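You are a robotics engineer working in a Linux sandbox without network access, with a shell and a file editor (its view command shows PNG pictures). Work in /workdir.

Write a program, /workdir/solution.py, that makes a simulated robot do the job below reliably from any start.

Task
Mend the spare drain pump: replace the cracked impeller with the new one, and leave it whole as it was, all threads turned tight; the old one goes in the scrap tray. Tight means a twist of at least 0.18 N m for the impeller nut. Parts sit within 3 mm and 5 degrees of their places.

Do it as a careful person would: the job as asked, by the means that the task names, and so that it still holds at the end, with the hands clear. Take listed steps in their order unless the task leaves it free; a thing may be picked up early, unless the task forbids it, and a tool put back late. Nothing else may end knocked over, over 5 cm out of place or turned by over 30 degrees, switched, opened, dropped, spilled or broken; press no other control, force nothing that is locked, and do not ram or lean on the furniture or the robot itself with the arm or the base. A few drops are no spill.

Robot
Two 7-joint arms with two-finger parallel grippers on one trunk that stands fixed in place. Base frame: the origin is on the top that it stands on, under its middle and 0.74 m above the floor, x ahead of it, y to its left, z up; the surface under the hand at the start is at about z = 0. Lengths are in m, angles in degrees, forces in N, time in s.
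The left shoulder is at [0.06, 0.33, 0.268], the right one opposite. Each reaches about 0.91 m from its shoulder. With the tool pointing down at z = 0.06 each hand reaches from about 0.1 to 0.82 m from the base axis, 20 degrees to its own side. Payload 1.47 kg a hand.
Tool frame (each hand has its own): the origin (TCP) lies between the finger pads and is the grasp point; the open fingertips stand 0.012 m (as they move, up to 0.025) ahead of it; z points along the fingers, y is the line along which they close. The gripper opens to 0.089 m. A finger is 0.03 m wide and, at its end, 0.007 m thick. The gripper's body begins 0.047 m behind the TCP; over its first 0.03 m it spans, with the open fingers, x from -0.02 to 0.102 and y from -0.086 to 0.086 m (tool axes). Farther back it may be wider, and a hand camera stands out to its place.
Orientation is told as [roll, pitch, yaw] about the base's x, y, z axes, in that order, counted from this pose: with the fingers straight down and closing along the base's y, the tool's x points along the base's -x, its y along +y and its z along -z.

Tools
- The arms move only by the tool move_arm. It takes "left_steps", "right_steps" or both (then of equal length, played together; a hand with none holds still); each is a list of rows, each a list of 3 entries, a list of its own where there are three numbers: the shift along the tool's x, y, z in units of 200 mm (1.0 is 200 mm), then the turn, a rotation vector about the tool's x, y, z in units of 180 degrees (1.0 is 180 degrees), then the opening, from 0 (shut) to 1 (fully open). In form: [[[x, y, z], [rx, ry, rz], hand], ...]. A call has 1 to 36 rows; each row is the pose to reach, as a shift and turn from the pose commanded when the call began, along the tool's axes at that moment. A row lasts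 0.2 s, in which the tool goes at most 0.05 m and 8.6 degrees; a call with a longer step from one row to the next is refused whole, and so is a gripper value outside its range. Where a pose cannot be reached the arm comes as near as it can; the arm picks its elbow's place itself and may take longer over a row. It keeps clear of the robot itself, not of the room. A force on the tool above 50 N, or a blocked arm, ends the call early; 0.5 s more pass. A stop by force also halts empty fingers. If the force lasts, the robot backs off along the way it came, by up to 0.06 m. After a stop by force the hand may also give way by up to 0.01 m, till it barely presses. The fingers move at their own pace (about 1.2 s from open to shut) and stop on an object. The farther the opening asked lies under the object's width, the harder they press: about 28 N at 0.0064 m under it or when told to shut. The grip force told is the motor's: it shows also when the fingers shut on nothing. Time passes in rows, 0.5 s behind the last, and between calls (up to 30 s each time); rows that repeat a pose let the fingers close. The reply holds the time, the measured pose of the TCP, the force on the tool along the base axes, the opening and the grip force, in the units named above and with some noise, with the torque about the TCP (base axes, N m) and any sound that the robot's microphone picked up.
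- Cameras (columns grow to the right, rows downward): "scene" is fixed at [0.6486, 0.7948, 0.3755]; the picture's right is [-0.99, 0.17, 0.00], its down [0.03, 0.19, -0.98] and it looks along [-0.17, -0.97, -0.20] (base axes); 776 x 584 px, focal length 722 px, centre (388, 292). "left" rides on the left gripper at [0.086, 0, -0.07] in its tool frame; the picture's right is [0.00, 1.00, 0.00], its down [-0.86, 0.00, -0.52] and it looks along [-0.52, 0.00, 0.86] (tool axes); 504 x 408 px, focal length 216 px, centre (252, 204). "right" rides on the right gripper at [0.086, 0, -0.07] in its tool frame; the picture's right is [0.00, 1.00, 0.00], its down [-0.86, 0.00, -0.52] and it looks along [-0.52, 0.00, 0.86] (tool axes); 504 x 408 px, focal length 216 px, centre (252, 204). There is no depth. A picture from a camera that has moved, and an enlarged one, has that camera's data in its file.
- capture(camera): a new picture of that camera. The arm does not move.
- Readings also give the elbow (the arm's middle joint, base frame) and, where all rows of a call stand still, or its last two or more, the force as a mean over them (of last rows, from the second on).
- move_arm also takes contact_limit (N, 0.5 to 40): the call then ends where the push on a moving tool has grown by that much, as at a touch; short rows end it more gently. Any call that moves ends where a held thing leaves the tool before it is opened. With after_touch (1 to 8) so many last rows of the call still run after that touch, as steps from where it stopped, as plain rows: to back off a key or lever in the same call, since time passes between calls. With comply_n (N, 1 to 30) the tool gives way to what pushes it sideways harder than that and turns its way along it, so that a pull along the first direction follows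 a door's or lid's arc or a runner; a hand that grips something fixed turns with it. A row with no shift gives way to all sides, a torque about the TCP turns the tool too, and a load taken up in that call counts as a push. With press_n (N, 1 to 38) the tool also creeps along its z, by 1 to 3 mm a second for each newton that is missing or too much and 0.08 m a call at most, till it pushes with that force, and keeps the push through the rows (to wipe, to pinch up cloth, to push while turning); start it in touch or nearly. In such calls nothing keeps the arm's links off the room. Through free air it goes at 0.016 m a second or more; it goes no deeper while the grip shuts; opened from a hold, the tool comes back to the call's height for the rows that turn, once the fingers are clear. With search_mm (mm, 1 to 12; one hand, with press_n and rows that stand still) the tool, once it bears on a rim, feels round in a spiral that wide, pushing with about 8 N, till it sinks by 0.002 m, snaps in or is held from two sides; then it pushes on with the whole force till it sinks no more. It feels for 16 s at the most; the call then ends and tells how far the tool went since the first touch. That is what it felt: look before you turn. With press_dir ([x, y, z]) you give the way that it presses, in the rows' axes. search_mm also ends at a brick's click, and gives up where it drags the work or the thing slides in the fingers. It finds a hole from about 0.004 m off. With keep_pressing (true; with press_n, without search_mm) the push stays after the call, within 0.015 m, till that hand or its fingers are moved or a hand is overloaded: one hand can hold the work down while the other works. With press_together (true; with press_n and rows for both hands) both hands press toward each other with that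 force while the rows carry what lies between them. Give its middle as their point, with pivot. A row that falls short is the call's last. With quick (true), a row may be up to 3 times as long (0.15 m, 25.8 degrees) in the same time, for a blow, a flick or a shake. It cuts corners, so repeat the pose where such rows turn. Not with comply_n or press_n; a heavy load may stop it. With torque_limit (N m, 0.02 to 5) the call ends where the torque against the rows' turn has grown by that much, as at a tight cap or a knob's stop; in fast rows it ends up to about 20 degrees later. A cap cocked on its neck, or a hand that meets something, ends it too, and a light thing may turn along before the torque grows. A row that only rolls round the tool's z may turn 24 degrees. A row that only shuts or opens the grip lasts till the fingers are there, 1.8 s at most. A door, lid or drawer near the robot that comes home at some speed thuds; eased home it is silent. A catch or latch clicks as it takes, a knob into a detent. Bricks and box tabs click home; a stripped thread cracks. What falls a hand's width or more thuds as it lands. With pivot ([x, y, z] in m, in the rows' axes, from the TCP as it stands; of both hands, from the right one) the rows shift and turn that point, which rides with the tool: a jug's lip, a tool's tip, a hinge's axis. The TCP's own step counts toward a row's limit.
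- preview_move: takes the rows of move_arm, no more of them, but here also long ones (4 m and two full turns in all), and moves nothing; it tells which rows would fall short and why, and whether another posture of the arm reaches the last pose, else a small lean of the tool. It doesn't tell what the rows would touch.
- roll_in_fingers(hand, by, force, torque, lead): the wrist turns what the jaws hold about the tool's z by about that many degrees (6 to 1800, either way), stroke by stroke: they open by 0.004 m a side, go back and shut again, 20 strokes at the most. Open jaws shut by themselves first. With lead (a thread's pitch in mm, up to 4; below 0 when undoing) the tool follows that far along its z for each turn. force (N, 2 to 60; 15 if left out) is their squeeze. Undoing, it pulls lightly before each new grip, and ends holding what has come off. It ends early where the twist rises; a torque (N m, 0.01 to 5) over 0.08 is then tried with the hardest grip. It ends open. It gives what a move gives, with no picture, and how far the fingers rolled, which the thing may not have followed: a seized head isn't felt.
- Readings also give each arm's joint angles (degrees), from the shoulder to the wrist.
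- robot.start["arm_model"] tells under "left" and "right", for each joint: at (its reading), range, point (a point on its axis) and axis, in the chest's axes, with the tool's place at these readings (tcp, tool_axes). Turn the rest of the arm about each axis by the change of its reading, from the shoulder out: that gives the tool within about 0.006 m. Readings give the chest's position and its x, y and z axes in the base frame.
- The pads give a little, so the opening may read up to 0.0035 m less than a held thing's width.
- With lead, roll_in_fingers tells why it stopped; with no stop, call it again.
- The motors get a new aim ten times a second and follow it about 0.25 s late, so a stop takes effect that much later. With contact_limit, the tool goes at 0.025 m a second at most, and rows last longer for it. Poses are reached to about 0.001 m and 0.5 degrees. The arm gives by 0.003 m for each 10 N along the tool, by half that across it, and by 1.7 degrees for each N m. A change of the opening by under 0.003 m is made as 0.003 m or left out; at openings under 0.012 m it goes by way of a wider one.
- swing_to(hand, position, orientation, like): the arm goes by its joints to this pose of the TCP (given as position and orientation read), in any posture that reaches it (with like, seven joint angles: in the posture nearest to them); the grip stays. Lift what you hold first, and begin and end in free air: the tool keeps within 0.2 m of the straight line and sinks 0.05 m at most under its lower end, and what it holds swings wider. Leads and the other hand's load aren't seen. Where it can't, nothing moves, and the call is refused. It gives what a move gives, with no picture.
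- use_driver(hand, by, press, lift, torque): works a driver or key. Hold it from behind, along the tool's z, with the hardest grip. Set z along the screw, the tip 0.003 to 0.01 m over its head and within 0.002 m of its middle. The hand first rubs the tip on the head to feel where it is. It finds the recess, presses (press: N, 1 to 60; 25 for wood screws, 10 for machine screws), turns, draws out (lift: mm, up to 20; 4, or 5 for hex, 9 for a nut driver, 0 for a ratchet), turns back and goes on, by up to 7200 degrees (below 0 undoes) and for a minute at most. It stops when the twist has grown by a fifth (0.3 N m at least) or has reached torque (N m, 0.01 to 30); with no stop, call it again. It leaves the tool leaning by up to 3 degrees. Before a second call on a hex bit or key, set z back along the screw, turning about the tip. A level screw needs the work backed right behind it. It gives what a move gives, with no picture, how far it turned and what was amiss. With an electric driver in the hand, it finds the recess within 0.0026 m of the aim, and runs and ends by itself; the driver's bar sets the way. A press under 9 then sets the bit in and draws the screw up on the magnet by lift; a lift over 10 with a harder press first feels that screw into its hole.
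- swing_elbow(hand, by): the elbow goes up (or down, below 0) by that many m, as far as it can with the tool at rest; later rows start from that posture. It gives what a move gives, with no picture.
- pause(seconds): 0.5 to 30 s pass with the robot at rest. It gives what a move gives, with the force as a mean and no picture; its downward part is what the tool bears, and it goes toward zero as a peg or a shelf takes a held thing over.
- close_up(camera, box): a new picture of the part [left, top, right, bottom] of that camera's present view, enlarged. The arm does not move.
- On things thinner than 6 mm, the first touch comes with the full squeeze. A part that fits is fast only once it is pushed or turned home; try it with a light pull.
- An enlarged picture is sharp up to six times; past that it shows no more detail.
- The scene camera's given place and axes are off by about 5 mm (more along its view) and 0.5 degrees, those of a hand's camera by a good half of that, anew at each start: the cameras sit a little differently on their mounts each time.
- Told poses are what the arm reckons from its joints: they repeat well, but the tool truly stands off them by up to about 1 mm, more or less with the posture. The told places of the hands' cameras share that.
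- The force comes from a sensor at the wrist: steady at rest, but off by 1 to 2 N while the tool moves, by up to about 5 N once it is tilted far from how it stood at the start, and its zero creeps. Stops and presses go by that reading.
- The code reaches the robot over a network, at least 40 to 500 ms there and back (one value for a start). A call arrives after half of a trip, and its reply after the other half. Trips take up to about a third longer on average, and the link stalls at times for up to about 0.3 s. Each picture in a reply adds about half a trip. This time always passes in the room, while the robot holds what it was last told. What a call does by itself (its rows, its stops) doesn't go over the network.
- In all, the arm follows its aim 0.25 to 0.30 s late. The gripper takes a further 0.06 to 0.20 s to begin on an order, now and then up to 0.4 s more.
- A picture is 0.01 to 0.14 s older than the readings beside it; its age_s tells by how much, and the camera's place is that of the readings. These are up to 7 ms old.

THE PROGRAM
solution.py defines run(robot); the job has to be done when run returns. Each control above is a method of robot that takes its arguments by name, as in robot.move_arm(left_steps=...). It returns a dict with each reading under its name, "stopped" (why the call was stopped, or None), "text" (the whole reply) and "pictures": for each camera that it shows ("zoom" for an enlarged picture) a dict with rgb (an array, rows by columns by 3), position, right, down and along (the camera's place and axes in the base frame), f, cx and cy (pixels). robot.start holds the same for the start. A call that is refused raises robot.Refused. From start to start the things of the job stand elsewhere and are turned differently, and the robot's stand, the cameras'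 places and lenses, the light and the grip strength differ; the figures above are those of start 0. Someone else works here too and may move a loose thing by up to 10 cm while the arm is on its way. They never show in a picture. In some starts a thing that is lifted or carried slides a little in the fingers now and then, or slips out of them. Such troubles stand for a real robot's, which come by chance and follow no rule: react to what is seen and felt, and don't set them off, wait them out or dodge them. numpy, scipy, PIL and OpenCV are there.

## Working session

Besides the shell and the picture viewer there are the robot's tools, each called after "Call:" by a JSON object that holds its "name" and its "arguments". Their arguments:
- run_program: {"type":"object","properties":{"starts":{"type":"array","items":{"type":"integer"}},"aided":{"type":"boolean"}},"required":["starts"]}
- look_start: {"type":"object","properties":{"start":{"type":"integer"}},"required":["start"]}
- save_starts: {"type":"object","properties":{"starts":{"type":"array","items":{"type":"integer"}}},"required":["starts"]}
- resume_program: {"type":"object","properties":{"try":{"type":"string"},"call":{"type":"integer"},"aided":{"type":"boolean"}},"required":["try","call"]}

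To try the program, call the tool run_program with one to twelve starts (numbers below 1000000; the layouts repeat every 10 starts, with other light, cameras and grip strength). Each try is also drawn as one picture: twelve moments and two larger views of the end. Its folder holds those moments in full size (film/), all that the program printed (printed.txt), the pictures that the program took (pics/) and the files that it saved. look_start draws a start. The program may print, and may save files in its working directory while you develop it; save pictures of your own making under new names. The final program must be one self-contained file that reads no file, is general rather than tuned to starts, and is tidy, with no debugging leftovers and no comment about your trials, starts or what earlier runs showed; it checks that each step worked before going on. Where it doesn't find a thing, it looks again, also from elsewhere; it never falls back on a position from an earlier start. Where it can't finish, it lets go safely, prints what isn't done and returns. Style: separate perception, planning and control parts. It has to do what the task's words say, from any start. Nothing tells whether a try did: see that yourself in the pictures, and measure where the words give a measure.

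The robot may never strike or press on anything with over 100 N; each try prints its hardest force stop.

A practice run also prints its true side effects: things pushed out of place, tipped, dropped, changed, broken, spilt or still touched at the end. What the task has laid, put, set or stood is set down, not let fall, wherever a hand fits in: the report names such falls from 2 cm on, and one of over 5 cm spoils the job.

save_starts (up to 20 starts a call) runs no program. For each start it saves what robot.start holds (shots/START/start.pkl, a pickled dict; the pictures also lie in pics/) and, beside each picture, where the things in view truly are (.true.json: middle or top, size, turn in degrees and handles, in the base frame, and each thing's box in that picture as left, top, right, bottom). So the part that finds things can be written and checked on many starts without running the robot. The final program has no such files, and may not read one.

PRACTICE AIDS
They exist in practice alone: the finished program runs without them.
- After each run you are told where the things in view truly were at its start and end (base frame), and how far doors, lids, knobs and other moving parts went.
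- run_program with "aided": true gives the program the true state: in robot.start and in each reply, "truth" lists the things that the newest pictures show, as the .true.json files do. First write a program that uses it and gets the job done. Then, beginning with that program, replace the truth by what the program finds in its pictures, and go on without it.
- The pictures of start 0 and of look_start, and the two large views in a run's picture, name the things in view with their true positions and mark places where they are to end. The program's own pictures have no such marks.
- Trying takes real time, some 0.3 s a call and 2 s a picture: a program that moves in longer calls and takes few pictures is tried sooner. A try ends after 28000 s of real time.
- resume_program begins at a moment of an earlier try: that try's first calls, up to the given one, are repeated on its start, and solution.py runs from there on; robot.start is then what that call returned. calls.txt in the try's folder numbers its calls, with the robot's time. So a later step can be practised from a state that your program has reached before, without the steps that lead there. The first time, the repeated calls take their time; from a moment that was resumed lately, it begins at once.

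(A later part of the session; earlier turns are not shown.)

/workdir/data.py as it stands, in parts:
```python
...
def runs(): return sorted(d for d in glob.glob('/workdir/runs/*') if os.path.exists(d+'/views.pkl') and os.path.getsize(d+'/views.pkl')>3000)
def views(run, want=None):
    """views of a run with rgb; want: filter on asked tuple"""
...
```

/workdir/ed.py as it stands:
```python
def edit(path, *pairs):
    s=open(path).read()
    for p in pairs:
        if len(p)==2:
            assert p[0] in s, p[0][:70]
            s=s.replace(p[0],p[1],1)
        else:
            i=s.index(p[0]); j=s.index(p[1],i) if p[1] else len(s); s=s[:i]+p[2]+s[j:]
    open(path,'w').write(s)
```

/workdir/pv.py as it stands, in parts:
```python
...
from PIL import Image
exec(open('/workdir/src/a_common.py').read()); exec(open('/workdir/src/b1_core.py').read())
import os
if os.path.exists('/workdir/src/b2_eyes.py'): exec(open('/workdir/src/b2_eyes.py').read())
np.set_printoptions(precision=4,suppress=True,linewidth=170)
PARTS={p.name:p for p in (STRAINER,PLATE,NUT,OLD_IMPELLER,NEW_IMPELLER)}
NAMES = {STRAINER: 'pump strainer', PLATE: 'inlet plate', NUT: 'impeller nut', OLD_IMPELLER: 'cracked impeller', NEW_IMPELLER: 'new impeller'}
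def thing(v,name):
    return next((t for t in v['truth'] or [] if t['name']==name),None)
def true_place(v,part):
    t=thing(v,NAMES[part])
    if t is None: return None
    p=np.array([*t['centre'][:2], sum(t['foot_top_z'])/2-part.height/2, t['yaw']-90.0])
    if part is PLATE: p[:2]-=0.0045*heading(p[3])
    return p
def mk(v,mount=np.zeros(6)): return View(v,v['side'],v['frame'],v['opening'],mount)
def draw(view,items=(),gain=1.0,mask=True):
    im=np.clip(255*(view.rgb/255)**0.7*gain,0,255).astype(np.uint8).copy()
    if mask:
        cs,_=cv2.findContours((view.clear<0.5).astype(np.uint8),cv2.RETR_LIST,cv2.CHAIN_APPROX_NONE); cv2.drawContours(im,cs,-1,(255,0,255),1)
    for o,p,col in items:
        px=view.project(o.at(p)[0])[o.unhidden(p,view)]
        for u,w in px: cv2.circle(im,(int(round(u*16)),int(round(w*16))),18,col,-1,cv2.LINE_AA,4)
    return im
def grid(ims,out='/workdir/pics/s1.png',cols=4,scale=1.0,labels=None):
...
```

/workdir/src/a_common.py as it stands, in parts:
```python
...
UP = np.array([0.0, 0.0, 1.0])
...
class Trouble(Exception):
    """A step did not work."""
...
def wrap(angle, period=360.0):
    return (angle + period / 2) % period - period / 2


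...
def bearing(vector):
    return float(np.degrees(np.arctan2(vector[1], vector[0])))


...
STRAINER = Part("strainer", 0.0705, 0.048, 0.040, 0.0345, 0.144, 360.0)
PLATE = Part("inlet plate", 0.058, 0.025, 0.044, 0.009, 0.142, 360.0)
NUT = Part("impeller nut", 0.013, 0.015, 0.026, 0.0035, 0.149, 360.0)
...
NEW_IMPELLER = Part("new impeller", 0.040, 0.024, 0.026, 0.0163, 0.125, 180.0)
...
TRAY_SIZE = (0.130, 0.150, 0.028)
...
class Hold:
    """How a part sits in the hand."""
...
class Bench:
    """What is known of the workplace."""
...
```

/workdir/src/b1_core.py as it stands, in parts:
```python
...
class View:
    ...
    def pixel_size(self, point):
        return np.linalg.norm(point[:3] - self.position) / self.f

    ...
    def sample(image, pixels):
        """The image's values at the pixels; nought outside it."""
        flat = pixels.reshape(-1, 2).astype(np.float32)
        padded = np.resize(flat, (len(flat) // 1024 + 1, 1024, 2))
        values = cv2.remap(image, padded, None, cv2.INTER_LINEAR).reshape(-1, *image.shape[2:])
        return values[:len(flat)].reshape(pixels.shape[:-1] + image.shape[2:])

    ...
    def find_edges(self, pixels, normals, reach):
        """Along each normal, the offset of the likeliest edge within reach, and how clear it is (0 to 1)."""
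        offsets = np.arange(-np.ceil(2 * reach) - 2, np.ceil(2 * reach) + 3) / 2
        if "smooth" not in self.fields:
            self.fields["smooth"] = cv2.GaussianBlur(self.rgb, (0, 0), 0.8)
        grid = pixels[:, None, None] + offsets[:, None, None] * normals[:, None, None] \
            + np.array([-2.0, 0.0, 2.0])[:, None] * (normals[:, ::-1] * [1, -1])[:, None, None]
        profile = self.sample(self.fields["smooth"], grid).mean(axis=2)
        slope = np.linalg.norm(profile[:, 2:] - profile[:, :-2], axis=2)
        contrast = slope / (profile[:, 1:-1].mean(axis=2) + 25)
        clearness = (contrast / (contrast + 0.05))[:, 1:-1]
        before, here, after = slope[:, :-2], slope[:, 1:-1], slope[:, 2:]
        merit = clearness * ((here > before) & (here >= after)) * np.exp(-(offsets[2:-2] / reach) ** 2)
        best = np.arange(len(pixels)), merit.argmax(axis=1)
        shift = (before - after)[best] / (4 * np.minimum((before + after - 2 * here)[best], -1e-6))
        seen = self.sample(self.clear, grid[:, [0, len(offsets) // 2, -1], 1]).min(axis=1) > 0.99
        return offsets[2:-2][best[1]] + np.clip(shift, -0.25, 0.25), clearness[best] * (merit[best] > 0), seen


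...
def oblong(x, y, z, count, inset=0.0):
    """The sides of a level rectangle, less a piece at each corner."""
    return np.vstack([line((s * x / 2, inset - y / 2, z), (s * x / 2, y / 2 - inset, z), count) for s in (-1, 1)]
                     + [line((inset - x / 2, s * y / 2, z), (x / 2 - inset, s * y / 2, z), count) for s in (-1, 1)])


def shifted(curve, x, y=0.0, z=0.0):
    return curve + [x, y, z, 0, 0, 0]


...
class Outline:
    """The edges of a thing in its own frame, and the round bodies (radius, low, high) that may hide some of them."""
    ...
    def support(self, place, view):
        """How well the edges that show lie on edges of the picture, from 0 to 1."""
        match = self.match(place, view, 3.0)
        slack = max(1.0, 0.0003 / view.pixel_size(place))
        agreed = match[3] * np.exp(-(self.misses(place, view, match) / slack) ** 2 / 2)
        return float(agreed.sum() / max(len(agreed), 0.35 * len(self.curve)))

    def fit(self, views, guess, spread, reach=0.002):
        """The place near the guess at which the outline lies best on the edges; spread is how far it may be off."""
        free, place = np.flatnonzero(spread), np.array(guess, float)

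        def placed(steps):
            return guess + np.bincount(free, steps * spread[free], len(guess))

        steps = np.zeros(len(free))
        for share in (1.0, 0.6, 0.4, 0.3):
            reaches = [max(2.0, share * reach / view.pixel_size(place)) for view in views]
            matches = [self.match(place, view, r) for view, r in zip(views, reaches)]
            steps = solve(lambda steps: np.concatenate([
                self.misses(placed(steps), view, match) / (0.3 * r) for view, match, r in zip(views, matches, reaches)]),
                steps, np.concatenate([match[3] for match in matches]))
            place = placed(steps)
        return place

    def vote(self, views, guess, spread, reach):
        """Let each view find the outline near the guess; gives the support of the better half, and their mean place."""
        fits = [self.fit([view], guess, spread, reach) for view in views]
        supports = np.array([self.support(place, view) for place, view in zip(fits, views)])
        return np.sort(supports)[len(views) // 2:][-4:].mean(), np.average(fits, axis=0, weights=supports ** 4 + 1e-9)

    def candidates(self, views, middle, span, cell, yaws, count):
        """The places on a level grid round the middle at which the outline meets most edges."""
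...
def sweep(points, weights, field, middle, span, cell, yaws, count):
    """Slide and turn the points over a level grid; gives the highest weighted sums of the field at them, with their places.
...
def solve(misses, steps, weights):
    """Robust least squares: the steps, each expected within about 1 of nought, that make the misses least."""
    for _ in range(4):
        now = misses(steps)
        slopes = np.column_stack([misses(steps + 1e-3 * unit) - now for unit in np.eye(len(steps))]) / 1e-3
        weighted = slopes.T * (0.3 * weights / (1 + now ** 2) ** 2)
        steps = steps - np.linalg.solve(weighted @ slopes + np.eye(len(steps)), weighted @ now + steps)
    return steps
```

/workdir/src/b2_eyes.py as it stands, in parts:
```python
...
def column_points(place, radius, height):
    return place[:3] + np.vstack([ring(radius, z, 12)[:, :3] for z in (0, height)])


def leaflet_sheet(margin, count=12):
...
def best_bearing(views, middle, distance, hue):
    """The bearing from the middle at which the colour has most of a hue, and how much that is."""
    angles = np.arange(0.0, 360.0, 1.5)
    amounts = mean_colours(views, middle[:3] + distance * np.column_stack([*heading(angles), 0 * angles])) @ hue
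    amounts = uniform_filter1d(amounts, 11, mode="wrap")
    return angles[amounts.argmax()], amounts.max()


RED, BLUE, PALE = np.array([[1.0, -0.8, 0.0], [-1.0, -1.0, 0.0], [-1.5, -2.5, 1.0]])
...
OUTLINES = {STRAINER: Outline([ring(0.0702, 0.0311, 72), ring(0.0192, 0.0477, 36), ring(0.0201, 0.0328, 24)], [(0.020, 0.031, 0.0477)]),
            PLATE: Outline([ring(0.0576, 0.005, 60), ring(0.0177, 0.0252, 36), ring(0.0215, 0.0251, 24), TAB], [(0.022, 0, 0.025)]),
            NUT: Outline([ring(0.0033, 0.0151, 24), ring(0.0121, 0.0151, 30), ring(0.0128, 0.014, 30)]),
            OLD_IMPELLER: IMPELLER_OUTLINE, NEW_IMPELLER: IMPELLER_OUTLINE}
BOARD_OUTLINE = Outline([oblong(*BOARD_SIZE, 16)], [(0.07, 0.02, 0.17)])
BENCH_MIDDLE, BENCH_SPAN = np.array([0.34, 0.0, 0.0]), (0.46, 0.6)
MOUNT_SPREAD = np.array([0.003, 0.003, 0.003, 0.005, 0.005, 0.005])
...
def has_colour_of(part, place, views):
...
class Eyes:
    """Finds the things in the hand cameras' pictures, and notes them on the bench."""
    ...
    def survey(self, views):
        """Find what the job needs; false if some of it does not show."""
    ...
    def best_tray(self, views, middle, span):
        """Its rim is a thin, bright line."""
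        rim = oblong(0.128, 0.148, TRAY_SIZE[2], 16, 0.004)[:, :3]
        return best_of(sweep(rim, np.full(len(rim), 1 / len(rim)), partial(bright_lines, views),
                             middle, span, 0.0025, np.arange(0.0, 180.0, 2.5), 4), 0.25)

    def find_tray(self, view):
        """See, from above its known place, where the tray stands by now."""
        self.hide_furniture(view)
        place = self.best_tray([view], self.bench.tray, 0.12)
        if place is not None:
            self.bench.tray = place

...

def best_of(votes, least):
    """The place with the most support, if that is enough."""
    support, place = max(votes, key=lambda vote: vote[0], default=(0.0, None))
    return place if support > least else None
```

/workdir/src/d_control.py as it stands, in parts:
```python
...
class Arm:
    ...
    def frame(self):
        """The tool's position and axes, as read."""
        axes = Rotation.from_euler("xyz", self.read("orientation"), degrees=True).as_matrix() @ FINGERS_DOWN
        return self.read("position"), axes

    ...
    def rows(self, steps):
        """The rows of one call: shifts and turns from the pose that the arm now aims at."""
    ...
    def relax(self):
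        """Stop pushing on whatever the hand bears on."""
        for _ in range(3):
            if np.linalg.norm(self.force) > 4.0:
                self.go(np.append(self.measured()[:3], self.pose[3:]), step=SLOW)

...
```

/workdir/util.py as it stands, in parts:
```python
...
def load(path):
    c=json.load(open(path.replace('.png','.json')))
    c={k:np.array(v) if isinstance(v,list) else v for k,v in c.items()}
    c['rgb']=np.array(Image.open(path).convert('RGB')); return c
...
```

View /workdir/pics/s1.png

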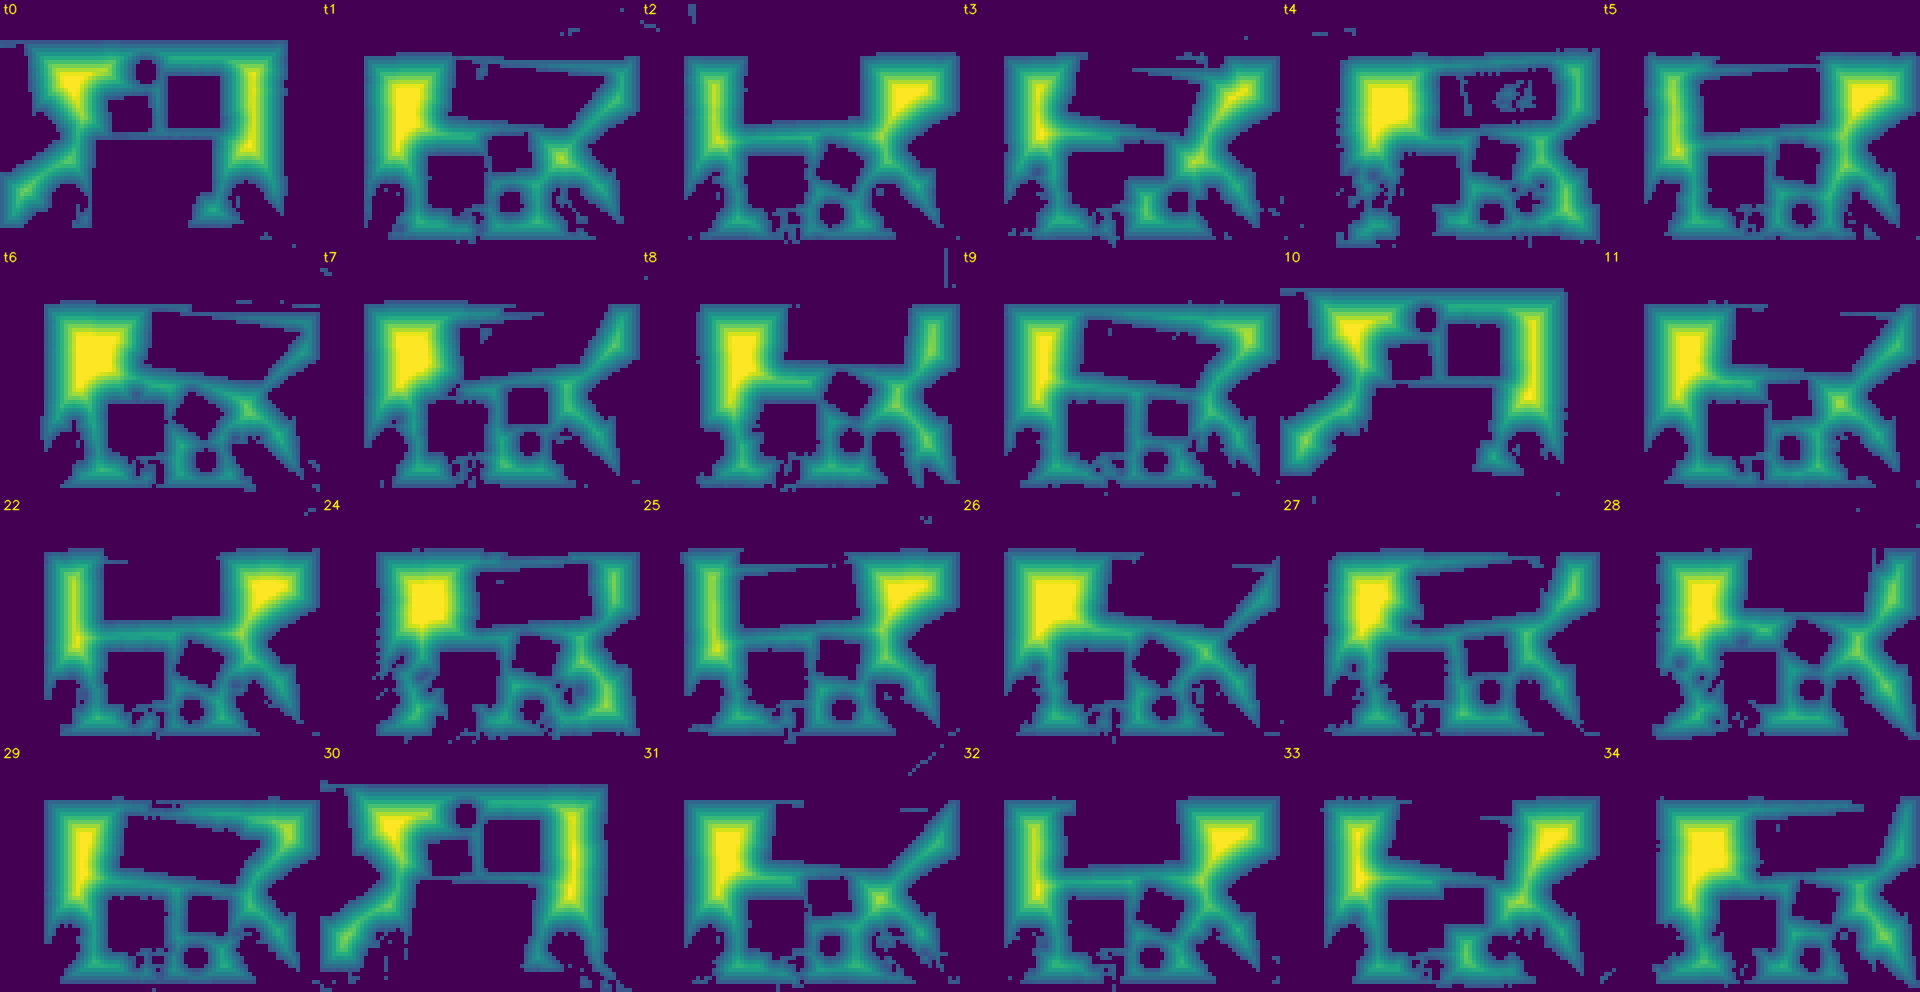

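```bash
cd /workdir && python3 - <<'E'
from ed import edit
edit('src/b2_eyes.py',
('''        rim = oblong(0.128''','''    def find_tray''','''        rings = [oblong(0.128 + margin, 0.148 + margin, TRAY_SIZE[2], 14, 0.004)[:, :3] for margin in (0, 0.03, -0.06)]
        weights = np.repeat([1.0, -0.5, -0.5], len(rings[0])) / len(rings[0])
        return best_of(sweep(np.vstack(rings), weights, partial(bright_lines, views),
                             middle, span, 0.0025, np.arange(0.0, 180.0, 2.5), 4), 0.25)

'''),
('''

def best_of(''','''
    # ---- the parts

    def sight_pump(self, part, views):
        """From views all round a seated part, work out the pump's axis and where the camera truly stands."""
        pump, outline, side = self.bench.pump, SEATED_OUTLINES[part], views[0].side
        place = np.array([*pump[:2], part.seat, pump[3]])
        if part is PLATE:
            place[3] = best_bearing(views, place + [0, 0, 0.005, 0], 0.06, RED)[0]
        sightings = list(self.sightings)
        for view in views:
            guess = outline.candidates([view], place, 0.02, 0.001, [place[3]], 1)
            fit = best_of([outline.vote([view], g, np.array([0.002, 0.002, 0.004, 2.0 * (part is PLATE)]), 0.002) for g in guess], 0.4)
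            if fit is not None:
                sightings.append((part, view, outline.match(fit, view, 2.0)))
        if len(sightings) < len(self.sightings) + 3:
            raise Trouble(f"the {part.name} can't be made out on the pump")

        def misses(steps, scale):
            mount, shift = steps[:6] * MOUNT_SPREAD, steps[6:] * [0.01, 0.01, 3.0, 0.01, 0.01]
            places = {part: place + [*shift[:2], 0, shift[2] * (part is PLATE)]}
            other = np.array([*pump[:2] + shift[3:], STRAINER.seat, pump[3]])
            return np.concatenate([SEATED_OUTLINES[seen].misses(places.get(seen, other), view, match, mount) / scale
                                   for seen, view, match in sightings])

        steps, weights = np.zeros(11), np.concatenate([match[3] for _, _, match in sightings])
        for scale in (30.0, 8.0, 3.0, 1.5):
            steps = solve(partial(misses, scale=scale), steps, weights)
        self.sightings, self.mounts[side] = sightings, steps[:6] * MOUNT_SPREAD
        pump += [*0.01 * steps[6:8], 0, (wrap(place[3] - pump[3]) + 3.0 * steps[8]) * (part is PLATE)]
        self.bench.places[part] = np.array([*pump[:2], part.seat, pump[3]])

    def fit_near(self, part, view, guess, span, spread, turns=None):
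        """The support and the place of the best fit within span of a guess."""
        outline, pixel = OUTLINES[part], view.pixel_size(guess)
        yaws = guess[3] + (np.zeros(1) if part.period == 360 else np.arange(0.0, 180.0, 4.0) if turns is None else turns)
        cell, fits = max(part.radius / 50, 0.0005, 1.2 * pixel), []
        for place in outline.candidates([view], guess, span, cell, yaws, 2):
            if part is PLATE:
                angle, redness = best_bearing([view], place + [0, 0, 0.005, 0], 0.06, RED)
                place[3] = guess[3] + wrap(angle - guess[3]) * (redness > 0.25)
            place = outline.fit([view], np.append(place, [0.0, 0.0]), spread * [1, 1, 1, part not in (STRAINER, NUT), 1, 1], 2 * cell)
            fits.append((outline.support(place, view), place))
        return max(fits, key=lambda fit: fit[0], default=(0.0, None))

    def measure(self, part, view, guess):
        """From a close-up, the exact place of a part that lies near a guess."""
        fits = []
        for rise in (0.0, 0.007, -0.007, 0.016, 0.026):
            fits.append(self.fit_near(part, view, guess + [0, 0, rise, 0], 0.018, LOOSE))
            if fits[-1][0] > 0.55:
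                break
        self.log = fits
        return best_of([fit for fit in fits if fit[0] and has_colour_of(part, fit[1], [view])], 0.35)

    def in_hand(self, hold, view):
        """How the part sits in the fingers now; it may have slid along them."""
        position, axes = view.frame
        yaw = bearing(axes[:, 1]) - 90
        fits = []
        for slide in (0.0, 0.005, 0.01):
            guess = np.append(position + axes @ hold.offset - UP * slide, yaw + hold.yaw)
            fits.append(self.fit_near(hold.part, view, guess, 0.004, LOOSE, np.arange(-20.0, 21.0, 4.0)))
        self.log = fits
        return best_of(fits, 0.3)


def best_of('''),
('''BOARD_OUTLINE =''','''SEATED_OUTLINES = {STRAINER: OUTLINES[STRAINER],
                   PLATE: Outline([OUTLINES[PLATE].curve, shifted(OUTLINES[NUT].curve[:54], 0, 0, NUT.seat - PLATE.seat)], OUTLINES[PLATE].bodies)}
BOARD_OUTLINE ='''),
('''ROUGH = ''','''LOOSE = np.array([0.003, 0.003, 0.005, 3.0, 3.0, 3.0])
ROUGH = '''))
E
cat > t10.py <<'E'
from pv import *
import time,sys,pickle
M=pickle.load(open('mounts.pkl','rb')); out={}
for r in data.runs()[4:]:
    V=data.views(r); e=Eyes(Bench()); mkv=lambda v:e.view(v,v['side'],v['frame'],v['opening'])
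    assert e.survey([mkv(v) for v in V if v['asked'][0][0]=='survey'])
    s=thing(V[8],'pump strainer'); tp=np.array([*s['centre'][:2],0,s['yaw']-90.]); m=M[os.path.basename(r)]; line=r[-2:]; st=[]
    for part in (STRAINER,PLATE):
        vs=[v for v in V if v['asked'][0]==('sight',part.name)][:4]
        if not vs: continue
        e.sight_pump(part,[mkv(v) for v in vs]); mm=e.mounts[vs[0]['side']]
        line+=f" | ax {np.round((e.bench.pump[:2]-tp[:2]-m[6:8])*1000,1)} {wrap(e.bench.pump[3]-tp[3]):.1f} dm {np.round((mm[:3]-m[:3])*1000,1)}"
        st.append((pickle.dumps(e.bench),dict(e.mounts)))
    out[os.path.basename(r)]=st; print(line,flush=True)
pickle.dump(out,open('states.pkl','wb'))
E
time python3 t10.py
```

```text
t0 | ax [-0.   0.1] 0.3 dm [ 0.  -0.4 -0.7]
t1 | ax [-0.2 -0. ] 0.5 dm [-0.3  0.8 -0.9] | ax [-0.1 -0.2] 0.3 dm [-0.5  0.6 -1.1]Traceback (most recent call last):
  File "/workdir/t10.py", line 11, in <module>
    e.sight_pump(part,[mkv(v) for v in vs]); mm=e.mounts[vs[0]['side']]
    ~~~~~~~~~~~~^^^^^^^^^^^^^^^^^^^^^^^^^^^
  File "<string>", line 194, in sight_pump
pv.Trouble: the strainer can't be made out on the pump

real	0m18.362s
user	0m18.340s
sys	0m0.359s
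```

```bash
cd /workdir && cat > t11.py <<'E'
from pv import *
ims=[];lab=[]
for r in data.runs()[4:]:
    V=data.views(r,lambda a:a==('sight','strainer')); o=OUTLINES[STRAINER]; row=[]
    for v in V[:4]:
        view=mk(v); p=true_place(v,STRAINER); C=o.candidates([view],p,0.02,0.001,[0],2)
        (s,f),(s2,_)=[o.vote([view],g,np.array([.002,.002,.004,0]),0.002) for g in (C[0],C[0]+[0.008,0.006,0,0])]
        row.append(f'{s:.2f}/{s2:.2f}')
        if s<0.42: ims.append(draw(view,[(o,f,(0,255,0))])); lab.append(f'{r[-2:]} {s:.2f}')
    print(r[-2:],*row,end=' | ')
grid(ims[:8],cols=4,scale=0.95,labels=lab)
E
python3 t11.py
```

```text
t0 0.63/0.16 0.67/0.15 0.67/0.15 0.59/0.12 | t1 0.67/0.23 0.67/0.20 0.67/0.18 0.68/0.20 | t2 0.39/0.26 0.36/0.22 0.36/0.20 0.36/0.22 | t3 0.67/0.19 0.64/0.19 0.66/0.17 0.64/0.18 | t4 0.67/0.18 0.68/0.17 0.65/0.15 0.67/0.16 | t5 0.69/0.15 0.65/0.14 0.67/0.14 0.64/0.15 | t6 0.74/0.19 0.72/0.18 0.68/0.15 0.66/0.15 | t7 0.66/0.16 0.59/0.14 0.66/0.12 0.63/0.13 | t8 0.73/0.21 0.42/0.23 0.71/0.18 0.60/0.20 | t9 0.68/0.14 0.35/0.18 0.68/0.13 0.71/0.13 | 10 0.65/0.16 0.69/0.15 0.71/0.13 0.65/0.13 | 11 0.63/0.15 0.63/0.15 0.66/0.12 0.66/0.13 | 22 0.66/0.21 0.59/0.20 0.62/0.16 0.61/0.17 | 24 0.71/0.18 0.62/0.17 0.70/0.13 0.71/0.16 | 25 0.75/0.15 0.69/0.18 0.69/0.15 0.58/0.17 | 26 0.62/0.18 0.60/0.19 0.67/0.16 0.64/0.16 | 27 0.62/0.16 0.59/0.18 0.64/0.16 0.64/0.16 | 28 0.75/0.22 0.64/0.21 0.71/0.18 0.69/0.19 | 29 0.66/0.15 0.59/0.16 0.68/0.16 0.67/0.14 | 30 0.64/0.16 0.35/0.19 0.61/0.17 0.69/0.16 | 31 0.71/0.20 0.67/0.19 0.68/0.15 0.68/0.15 | 32 0.60/0.16 0.63/0.15 0.66/0.13 0.65/0.17 | 33 0.63/0.22 0.30/0.20 0.64/0.18 0.37/0.20 | 34 0.69/0.16 0.61/0.16 0.69/0.16 0.65/0.18 | 
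```

View /workdir/pics/s1.png

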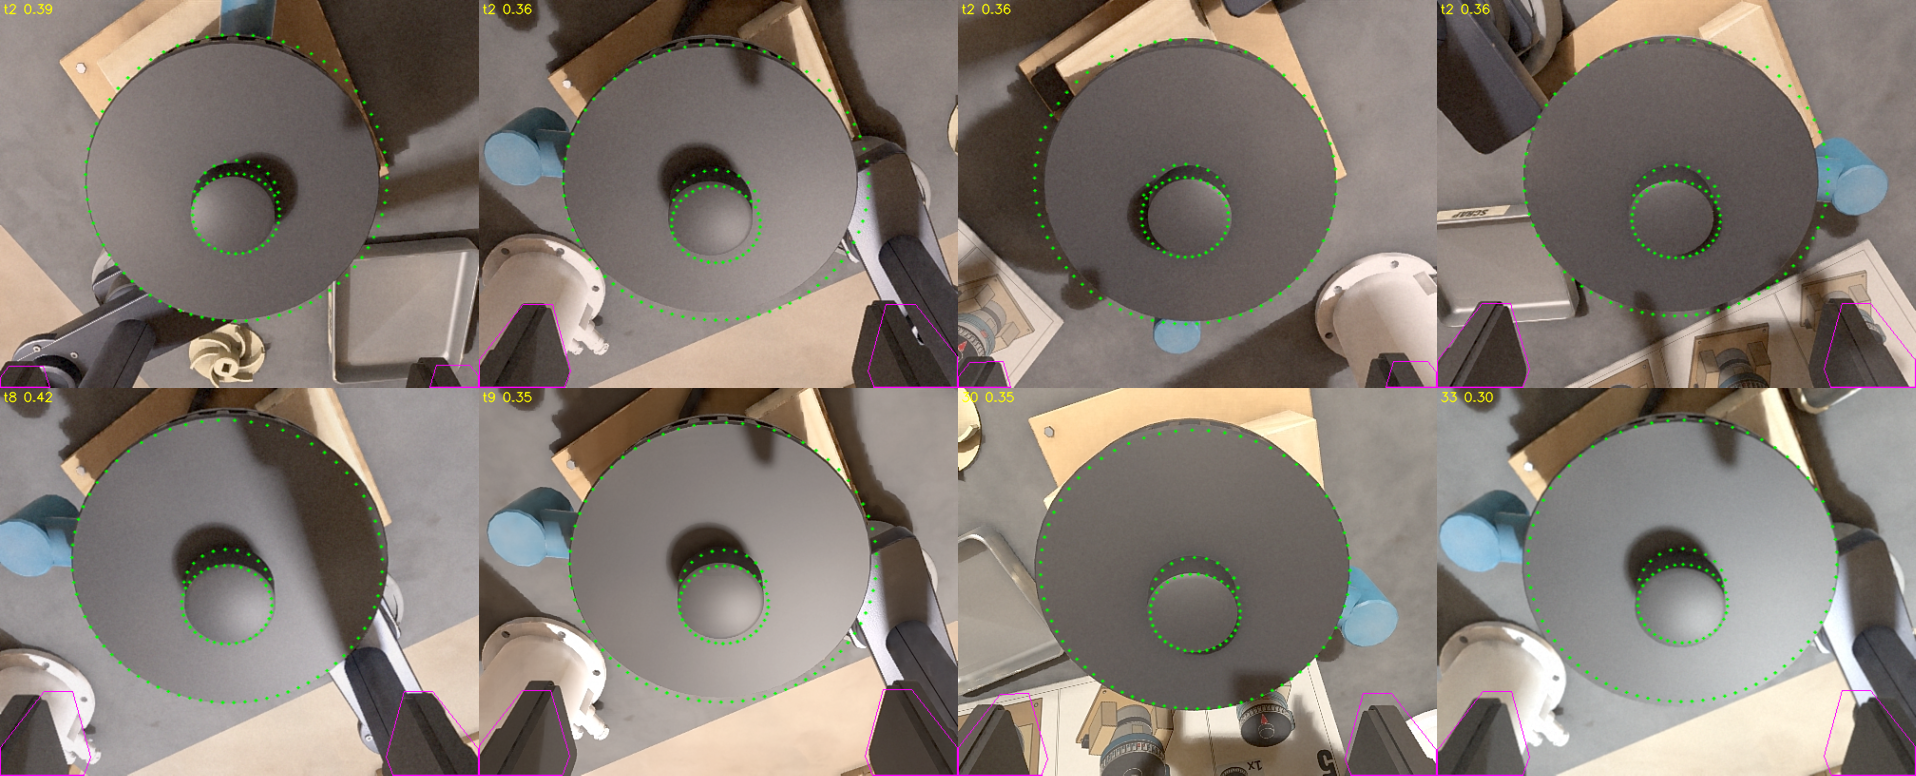

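```bash
cd /workdir && python3 - <<'E'
from ed import edit
edit('src/b1_core.py',
('''        for share in (1.0, 0.6, 0.4, 0.3):''','''        return place

    def vote''','''        for span in np.geomspace(max(3.0, reach / view.pixel_size(guess)), 2.0, 5):
            match = self.match(placed(steps), view, span)
            steps = solve(lambda steps: self.misses(placed(steps), view, match) / (0.5 * span), steps, match[3])
'''),
('''        return place

    def vote''','''        return placed(steps)

    def vote'''),
('def fit(self, views, guess, spread, reach=0.002)','def fit(self, view, guess, spread, reach)'),
('free, place = np.flatnonzero(spread), np.array(guess, float)','free = np.flatnonzero(spread)'),
('self.fit([view], guess','self.fit(view, guess'),
('for _ in range(4):\n        now','for _ in range(3):\n        now'))
edit('src/b2_eyes.py',('2.0 * (part is PLATE)]), 0.002)','2.0 * (part is PLATE)]), 0.006)'),('outline.fit([view], np.append','outline.fit(view, np.append'),('1, 1], 2 * cell)','1, 1], part.radius / 12)'))
E
sed -i 's/0.004,0\]),0.002)/0.004,0]),0.006)/; s/.004,0\]),0.002)/.004,0]),0.006)/' t11.py; python3 t11.py 2>&1 | head -1 | cut -c1-1200; python3 t10.py
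```

```text
t0 0.63/0.16 0.67/0.16 0.68/0.15 0.59/0.14 | t1 0.68/0.23 0.67/0.21 0.67/0.19 0.68/0.20 | t2 0.50/0.25 0.36/0.31 0.41/0.20 0.39/0.22 | t3 0.67/0.22 0.64/0.19 0.66/0.18 0.64/0.16 | t4 0.71/0.20 0.68/0.18 0.66/0.17 0.67/0.17 | t5 0.69/0.15 0.64/0.16 0.68/0.13 0.65/0.16 | t6 0.74/0.21 0.71/0.20 0.67/0.15 0.66/0.18 | t7 0.66/0.16 0.61/0.15 0.67/0.13 0.63/0.14 | t8 0.73/0.20 0.63/0.21 0.71/0.23 0.72/0.22 | t9 0.68/0.16 0.66/0.18 0.69/0.14 0.72/0.17 | 10 0.65/0.15 0.69/0.16 0.71/0.15 0.65/0.13 | 11 0.63/0.17 0.64/0.15 0.66/0.13 0.67/0.14 | 22 0.66/0.21 0.59/0.19 0.63/0.16 0.61/0.21 | 24 0.71/0.18 0.65/0.16 0.70/0.15 0.71/0.16 | 25 0.75/0.17 0.69/0.16 0.70/0.17 0.70/0.17 | 26 0.62/0.18 0.61/0.19 0.67/0.17 0.64/0.18 | 27 0.62/0.18 0.60/0.18 0.64/0.15 0.64/0.19 | 28 0.75/0.22 0.65/0.22 0.71/0.20 0.70/0.22 | 29 0.66/0.18 0.59/0.17 0.68/0.15 0.67/0.15 | 30 0.68/0.19 0.72/0.20 0.68/0.19 0.70/0.17 | 31 0.71/0.21 0.67/0.19 0.68/0.16 0.68/0.17 | 32 0.69/0.16 0.63/0.14 0.66/0.12 0.65/0.17 | 33 0.66/0.21 0.63/0.19 0.66/0.19 0.65/0.20 | 34 0.69/0.19 0.62/0.18 0.69/0.18 0.65/0.18 | 
t0 | ax [0.1 0. ] 0.3 dm [ 0.1 -0.5 -1.1]
t1 | ax [-0.1  0.1] 0.5 dm [-0.3  0.9 -1.2] | ax [-0.1 -0.2] 0.1 dm [-0.5  0.7 -1.1]
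t2 | ax [-0.  0.] -0.6 dm [0.4 0.6 0.2] | ax [0.  0.2] 0.1 dm [ 0.5  0.8 -2. ]
t3 | ax [0.  0.1] 0.1 dm [-0.2  1.  -0.6] | ax [-0.1 -0.1] -0.1 dm [-0.4  0.7 -0.9]
t4 | ax [-0.1  0. ] 1.4 dm [-0.6 -0.3 -0.7] | ax [ 0. -0.] 0.4 dm [-0.4 -0.2 -1. ]
t5 | ax [ 0.1 -0. ] 0.4 dm [ 0.1  1.1 -0.4] | ax [-0.1  0. ] -0.1 dm [0.  0.7 0. ]
t6 | ax [-0.2 -0. ] 0.4 dm [-0.8  0.7 -1.8] | ax [ 0.  -0.1] 0.1 dm [-0.4  0.3 -1.5]
t7 | ax [0. 0.] 0.2 dm [-0.2  0.5 -1.2] | ax [0.1 0. ] -0.1 dm [-0.3  0.3 -1.6]
t8 | ax [-0.1 -0.2] -0.4 dm [ 0.1 -0.  -0.2] | ax [0.1 0. ] -0.0 dm [ 0.2 -0.2 -0.2]
t9 | ax [0. 0.] -0.5 dm [-0.1  0.3 -0.4] | ax [-0.  -0.1] -0.3 dm [-0.2  0.1 -0.8]
10 | ax [-0.  -0.1] -0.1 dm [ 0.3  0.1 -0.7] | ax [0.1 0. ] 0.2 dm [ 0.  -0.3 -1. ]
11 | ax [-0.2 -0. ] 0.0 dm [-0.3  0.6 -0.7] | ax [0. 0.] 0.1 dm [-0.1  0.2 -0.9]
22 | ax [0.1 0. ] 0.6 dm [ 0.2  0.6 -0.5] | ax [ 0. -0.] -0.2 dm [-0.1 -0.1 -0.1]
24 | ax [-0. -0.] 0.7 dm [ 0.4  0.9 -0.3] | ax [ 0.1 -0. ] 0.2 dm [ 0.1  0.5 -0.3]
25 | ax [0.  0.1] 0.3 dm [-0.6  0.9 -0.6] | ax [0. 0.] 0.2 dm [-0.5  0.3 -0.2]
26 | ax [-0.2  0.1] 0.2 dm [-0.3 -0.4 -0.7] | ax [-0.  0.] -0.5 dm [-0.5 -0.6 -0.8]
27 | ax [-0.2  0. ] 0.3 dm [0.2 0.1 0.3] | ax [ 0.1 -0. ] 0.1 dm [0.1 0.2 0.2]
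28 | ax [ 0.  -0.1] -0.4 dm [-0.2  0.3 -0.2] | ax [0.1 0.1] 0.4 dm [-0.  -0.1 -0.6]
29 | ax [ 0.1 -0. ] 0.2 dm [ 0.   1.1 -0.5] | ax [-0.  0.] 0.1 dm [-0.2  0.4 -0.9]
30 | ax [-0.1 -0.1] -0.1 dm [-0.  -0.9 -0.9] | ax [-0.1 -0.1] -1.0 dm [-0.1 -0.8 -0.3]
31 | ax [-0.1 -0. ] 0.9 dm [-1.   0.8 -0.8] | ax [-0.1 -0. ] 0.1 dm [-0.8  0.7 -1.3]
32 | ax [ 0.1 -0.1] 0.4 dm [ 0.5  0.3 -0.9] | ax [0.1 0. ] 0.2 dm [ 0.4  0.2 -0.7]
33 | ax [0.1 0.1] 1.1 dm [ 0.   0.2 -0.5] | ax [-0. -0.] 0.1 dm [-0.2 -0.1 -0. ]
34 | ax [-0.2 -0. ] 1.4 dm [0.2 0.9 0.4] | ax [-0.  0.] 0.1 dm [0.  0.6 0.4]
```

```bash
cd /workdir && python3 - <<'E'
from ed import edit
edit('src/b1_core.py',
('''        offsets = np.arange(-np.ceil(2''','''        before, here''','''        scale = max(1, round(reach / 4))
        if ("smooth", scale) not in self.fields:
            smooth = cv2.GaussianBlur(self.rgb, (0, 0), 0.8 * scale)
            self.fields["smooth", scale] = smooth, np.median(np.linalg.norm(smooth[scale:] - smooth[:-scale], axis=2))
        smooth, grain = self.fields["smooth", scale]
        offsets = scale * np.arange(-np.ceil(2 * reach / scale) - 2, np.ceil(2 * reach / scale) + 3) / 2
        grid = pixels[:, None, None] + offsets[:, None, None] * normals[:, None, None] \\
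            + scale * np.array([-2.0, 0.0, 2.0])[:, None] * (normals[:, ::-1] * [1, -1])[:, None, None]
        profile = self.sample(smooth, grid).mean(axis=2)
        slope = np.linalg.norm(profile[:, 2:] - profile[:, :-2], axis=2)
        faint = 0.02 * (profile[:, 1:-1].mean(axis=2) + 25) + 1.5 * grain
        clearness = (slope ** 2 / (slope ** 2 + faint ** 2))[:, 1:-1]
'''),
('+ np.clip(shift, -0.25, 0.25)','+ scale * np.clip(shift, -0.25, 0.25)'))
E
python3 t11.py 2>&1 | head -1 | cut -c1-1200
```

```text
t0 0.74/0.12 0.77/0.12 0.80/0.12 0.67/0.11 | t1 0.78/0.19 0.78/0.17 0.76/0.18 0.76/0.16 | t2 0.55/0.20 0.36/0.31 0.44/0.12 0.37/0.16 | t3 0.75/0.20 0.76/0.16 0.77/0.14 0.73/0.14 | t4 0.81/0.18 0.80/0.17 0.75/0.14 0.77/0.16 | t5 0.82/0.16 0.79/0.13 0.81/0.14 0.77/0.16 | t6 0.84/0.19 0.83/0.19 0.80/0.13 0.76/0.16 | t7 0.74/0.19 0.74/0.14 0.80/0.12 0.76/0.13 | t8 0.82/0.17 0.73/0.17 0.80/0.20 0.80/0.17 | t9 0.79/0.17 0.85/0.18 0.81/0.14 0.83/0.14 | 10 0.77/0.14 0.80/0.13 0.79/0.12 0.75/0.10 | 11 0.75/0.16 0.77/0.16 0.79/0.13 0.79/0.14 | 22 0.77/0.17 0.71/0.15 0.74/0.13 0.70/0.18 | 24 0.82/0.16 0.77/0.16 0.82/0.14 0.82/0.15 | 25 0.87/0.16 0.84/0.17 0.82/0.16 0.81/0.18 | 26 0.72/0.19 0.72/0.15 0.79/0.13 0.75/0.17 | 27 0.72/0.16 0.73/0.17 0.76/0.14 0.75/0.18 | 28 0.84/0.20 0.74/0.19 0.81/0.16 0.78/0.18 | 29 0.77/0.18 0.81/0.16 0.80/0.13 0.78/0.15 | 30 0.78/0.17 0.80/0.16 0.78/0.15 0.80/0.15 | 31 0.81/0.18 0.79/0.16 0.78/0.13 0.78/0.16 | 32 0.79/0.16 0.78/0.13 0.78/0.12 0.77/0.18 | 33 0.77/0.17 0.74/0.16 0.77/0.16 0.74/0.16 | 34 0.80/0.18 0.73/0.14 0.80/0.17 0.74/0.16 | 
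```

```bash
cd /workdir && cat > t1.py <<'E'
from pv import *
V=data.views('019_start2',lambda a:a==('sight','strainer')); o=OUTLINES[STRAINER]
v=V[1]; view=mk(v); p=true_place(v,STRAINER); g=o.candidates([view],p,0.02,0.001,[0],2)[0]; print(p,g,view.pixel_size(g))
spread=np.array([.002,.002,.004,0]); free=np.flatnonzero(spread); steps=np.zeros(3); ims=[]
placed=lambda s:g+np.bincount(free,s*spread[free],4)
for span in np.geomspace(0.006/view.pixel_size(g),2,5):
    m=o.match(placed(steps),view,span); im=draw(view,[(o,placed(steps),(0,255,0))])
    for u,w in zip(m[1],m[3]): cv2.circle(im,tuple(int(round(x)) for x in u),1,(255,int(255*(1-w)),0),-1)
    ims.append(im); steps=solve(lambda s:o.misses(placed(s),view,m)/(0.5*span),steps,m[3]); print(span,placed(steps))
grid(ims[:3],cols=3,scale=1.25)
E
python3 t1.py
```

```text
[   0.13     0.08     0.144 -180.   ] [0.127 0.083 0.144 0.   ] 0.0005132971942980041
11.689134611783189 [0.1275 0.0831 0.1433 0.    ]
7.5178606062824 [0.1276 0.0832 0.1428 0.    ]
4.835107984685179 [0.1275 0.0833 0.1426 0.    ]
3.1096970864330755 [0.1275 0.0834 0.1426 0.    ]
2.0 [0.1275 0.0835 0.1425 0.    ]
```

View /workdir/pics/s1.png

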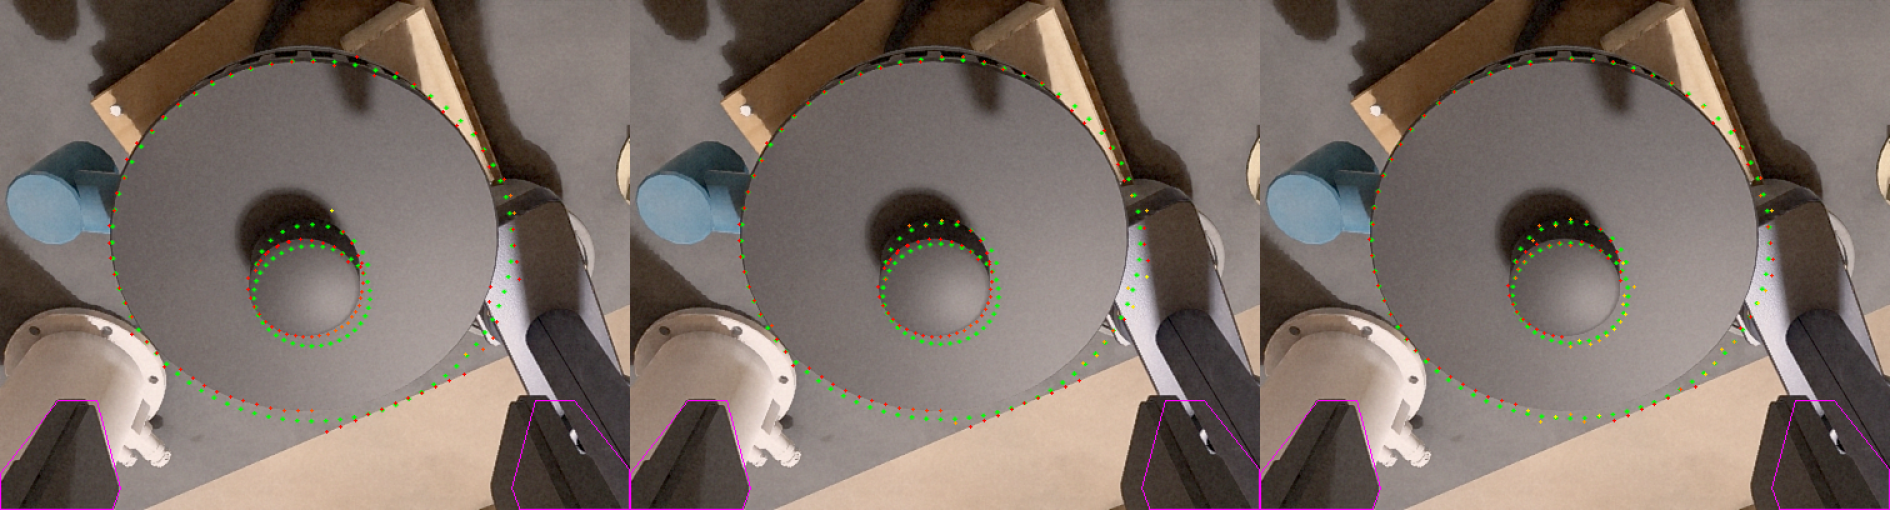

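```bash
cd /workdir && python3 - <<'E'
from ed import edit
edit('src/b2_eyes.py',
('''        for view in views:
            guess = outline.candidates([view], place''','''        if len(sightings) <''','''        for view in views:
            fit = self.fit_near(part, view, place, 0.02, (0, -0.005, 0.005, -0.01, 0.01), LOOSE * [1, 1, 1, 1, 0, 0])
            if fit is not None:
                sightings.append((part, view, outline.match(fit, view, 2.0)))
'''),
('''    def fit_near(''','''def best_of(''','''    def fit_near(self, part, view, guess, span, rises, spread, turns=90.0):
        """The place, with its tilts, at which a part best fits within span of a guess, and at one of the rises above it."""
        outline, fits = OUTLINES[part], []
        yaws = guess[3] + (np.zeros(1) if part.period == 360 else np.arange(-turns, turns, 4.0))
        cell = max(part.radius / 50, 0.0005, 1.2 * view.pixel_size(guess))
        spread = spread * [1, 1, 1, part not in (STRAINER, NUT), 1, 1]
        for rise in rises:
            for place in outline.candidates([view], guess + [0, 0, rise, 0], span, cell, yaws, 2):
                if part is PLATE:
                    angle, redness = best_bearing([view], place + [0, 0, 0.005, 0], 0.06, RED)
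                    place[3] += wrap(angle - place[3]) * (redness > 0.25)
                place = outline.fit(view, np.append(place, [0.0, 0.0]), spread, part.radius / 15)
                fits.append((outline.support(place, view) * has_colour_of(part, place, [view]), place))
            if best_of(fits, 0.65) is not None:
                break
        self.log = fits
        return best_of(fits, 0.4)

    def measure(self, part, view, guess):
        """From a close-up, the exact place of a part that lies near a guess."""
        return self.fit_near(part, view, guess, 0.018, (0, 0.006, -0.006, 0.012, 0.018, 0.025), LOOSE)

    def in_hand(self, hold, view):
        """How the part sits in the fingers now; it may have slid along them."""
        position, axes = view.frame
        yaw = bearing(axes[:, 1]) - 90
        guess = np.append(position + axes @ hold.offset, yaw + hold.yaw)
        return self.fit_near(hold.part, view, guess, 0.005, (0, -0.004, -0.008, -0.012), LOOSE, 20.0)


'''))
E
python3 t10.py | cut -c1-100 | head -5
cat > t12.py <<'E'
from pv import *
import time,sys,pickle
ST=pickle.load(open('states.pkl','rb')); M=pickle.load(open('mounts.pkl','rb')); rows={}; bad=[]
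for r in data.runs()[4:]:
    name=os.path.basename(r); V=data.views(r,lambda a:a[0] in sys.argv[1:]); b,mounts=ST[name][-1]; e=Eyes(pickle.loads(b)); e.mounts=mounts
    for v in V:
        a=v['asked'][0]; part=PARTS[a[1]]; view=e.view(v,v['side'],v['frame'],v['opening']); tp=true_place(v,part); t0=time.time()
        if a[0]=='measure': p=e.measure(part,view,a[2].copy())
        else: p=e.in_hand(Hold(part,*a[2:]),view)
        s=max([f[0] for f in e.log]+[0])
        if tp is not None and thing(v,NAMES[part])['tilt']>90: tp=None
        if p is None or tp is None:
            print(name[-2:],v['file'][-14:],a[:2],'truth',tp,'found',p,round(s,2))
            if tp is not None: bad.append((view,part,max(e.log,key=lambda f:f[0])[1] if e.log else tp,name[-2:]+v['file'][-14:]))
            continue
        d=view.frame[1].T@(p[:3]-tp[:3]-M[name][6:]) if a[0]=='in_hand' else p[:3]-tp[:3]-M[name][6:]
        row=[*d*1000,wrap(p[3]-tp[3],part.period) if part in(PLATE,NEW_IMPELLER) else 0,np.hypot(*p[4:6]),s,time.time()-t0]
        rows.setdefault((a[0],part.name,'low' if tp[2]<0.1 else 'high'),[]).append(row)
        if np.abs(row[:3]).max()>2.5 or abs(row[3])>3 or row[4]>3 or s<0.5: bad.append((view,part,p,name[-2:]+v['file'][-14:])); print(name[-2:],v['file'][-14:],a[:2],np.round(row,1))
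for k,R in sorted(rows.items()): R=np.array(R); print(*k,len(R),'mean',R.mean(0).round(2),'sd',R[:,:5].std(0).round(2),'min s',R[:,5].min().round(2))
if bad: grid([draw(v,[(OUTLINES[pt],p,(0,255,0))]) for v,pt,p,_ in bad[:15]],cols=5,scale=0.78,labels=[b[3] for b in bad[:15]])
E
time python3 t12.py measure
```

```text
t0 | ax [0.1 0. ] 0.2 dm [ 0.1 -0.5 -1.2]
t1 | ax [-0.2  0.2] 0.6 dm [-0.4  0.7 -0.9] | ax [-0.1 -0.1] 0.5 dm [-0.6  0.5 -0.9]
t2 | ax [-0.   0.2] -0.5 dm [ 0.9  0.8 -1.5] | ax [0.  0.2] 0.5 dm [ 0.5  0.9 -2. ]
t3 | ax [-0.   0.2] 0.1 dm [-0.4  1.3 -1.3] | ax [-0.1 -0.1] -0.0 dm [-0.4  0.9 -1.1]
t4 | ax [-0.  0.] 1.4 dm [-0.6 -0.3 -0.6] | ax [ 0. -0.] -0.6 dm [-0.4 -0.2 -0.9]
t0 s/053_zoom.png ('measure', 'strainer') truth None found None 0.15
t7 s/242_zoom.png ('measure', 'inlet plate') [-0.7  0.3  0.9 -3.6  0.3  0.7  0.1]
11 s/263_zoom.png ('measure', 'strainer') truth None found [   0.3786    0.1616    0.0108 -180.        0.7605    0.1204] 0.53
11 s/270_zoom.png ('measure', 'strainer') truth None found [   0.3786    0.1615    0.0112 -180.        0.8243    0.1304] 0.52
11 s/278_zoom.png ('measure', 'strainer') truth None found [   0.3831    0.1613    0.0186 -180.       -0.2422    0.1091] 0.55
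11 s/285_zoom.png ('measure', 'strainer') truth None found [   0.3788    0.1617    0.0116 -180.        0.7088   -0.3714] 0.52
11 s/293_zoom.png ('measure', 'strainer') truth None found [   0.3785    0.1612    0.011  -180.        0.5949    0.3891] 0.52
28 s/242_zoom.png ('measure', 'inlet plate') [ 0.4  0.8 -0.9 -3.1  0.1  0.8  0.1]
32 s/171_zoom.png ('measure', 'new impeller') truth [  -0.032   -0.221    0.    -224.   ] found None 0.06
measure cracked impeller high 22 mean [ 0.21 -0.47  0.31  0.    0.22  0.73  0.13] sd [0.19 0.26 0.3  0.   0.06] min s 0.66
measure impeller nut high 36 mean [0.08 0.03 0.1  0.   0.34 0.88 0.05] sd [0.17 0.23 0.31 0.   0.14] min s 0.8
measure impeller nut low 21 mean [0.14 0.08 0.39 0.   0.2  0.93 0.05] sd [0.46 0.35 0.38 0.   0.09] min s 0.84
measure inlet plate high 38 mean [-0.24  0.14  0.11 -1.62  0.22  0.81  0.07] sd [0.35 0.23 0.31 1.16 0.1 ] min s 0.74
measure inlet plate low 14 mean [ 0.2  -0.22  0.21  0.12  0.17  0.84  0.07] sd [0.48 0.55 0.34 0.75 0.11] min s 0.79
measure new impeller high 22 mean [ 0.08 -0.23  0.42  0.21  0.16  0.81  0.13] sd [0.47 0.51 0.28 0.31 0.08] min s 0.77
measure new impeller low 34 mean [0.53 0.1  0.38 0.29 0.2  0.79 0.13] sd [0.61 0.68 0.33 0.39 0.12] min s 0.68
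measure strainer high 41 mean [ 0.18  0.13 -0.34  0.    0.28  0.78  0.06] sd [0.28 0.59 0.65 0.   0.1 ] min s 0.67
measure strainer low 14 mean [-0.3   0.17 -0.53  0.    0.22  0.8   0.07] sd [0.62 0.32 0.54 0.   0.07] min s 0.67
real	0m25.732s
user	0m25.375s
sys	0m0.417s
```

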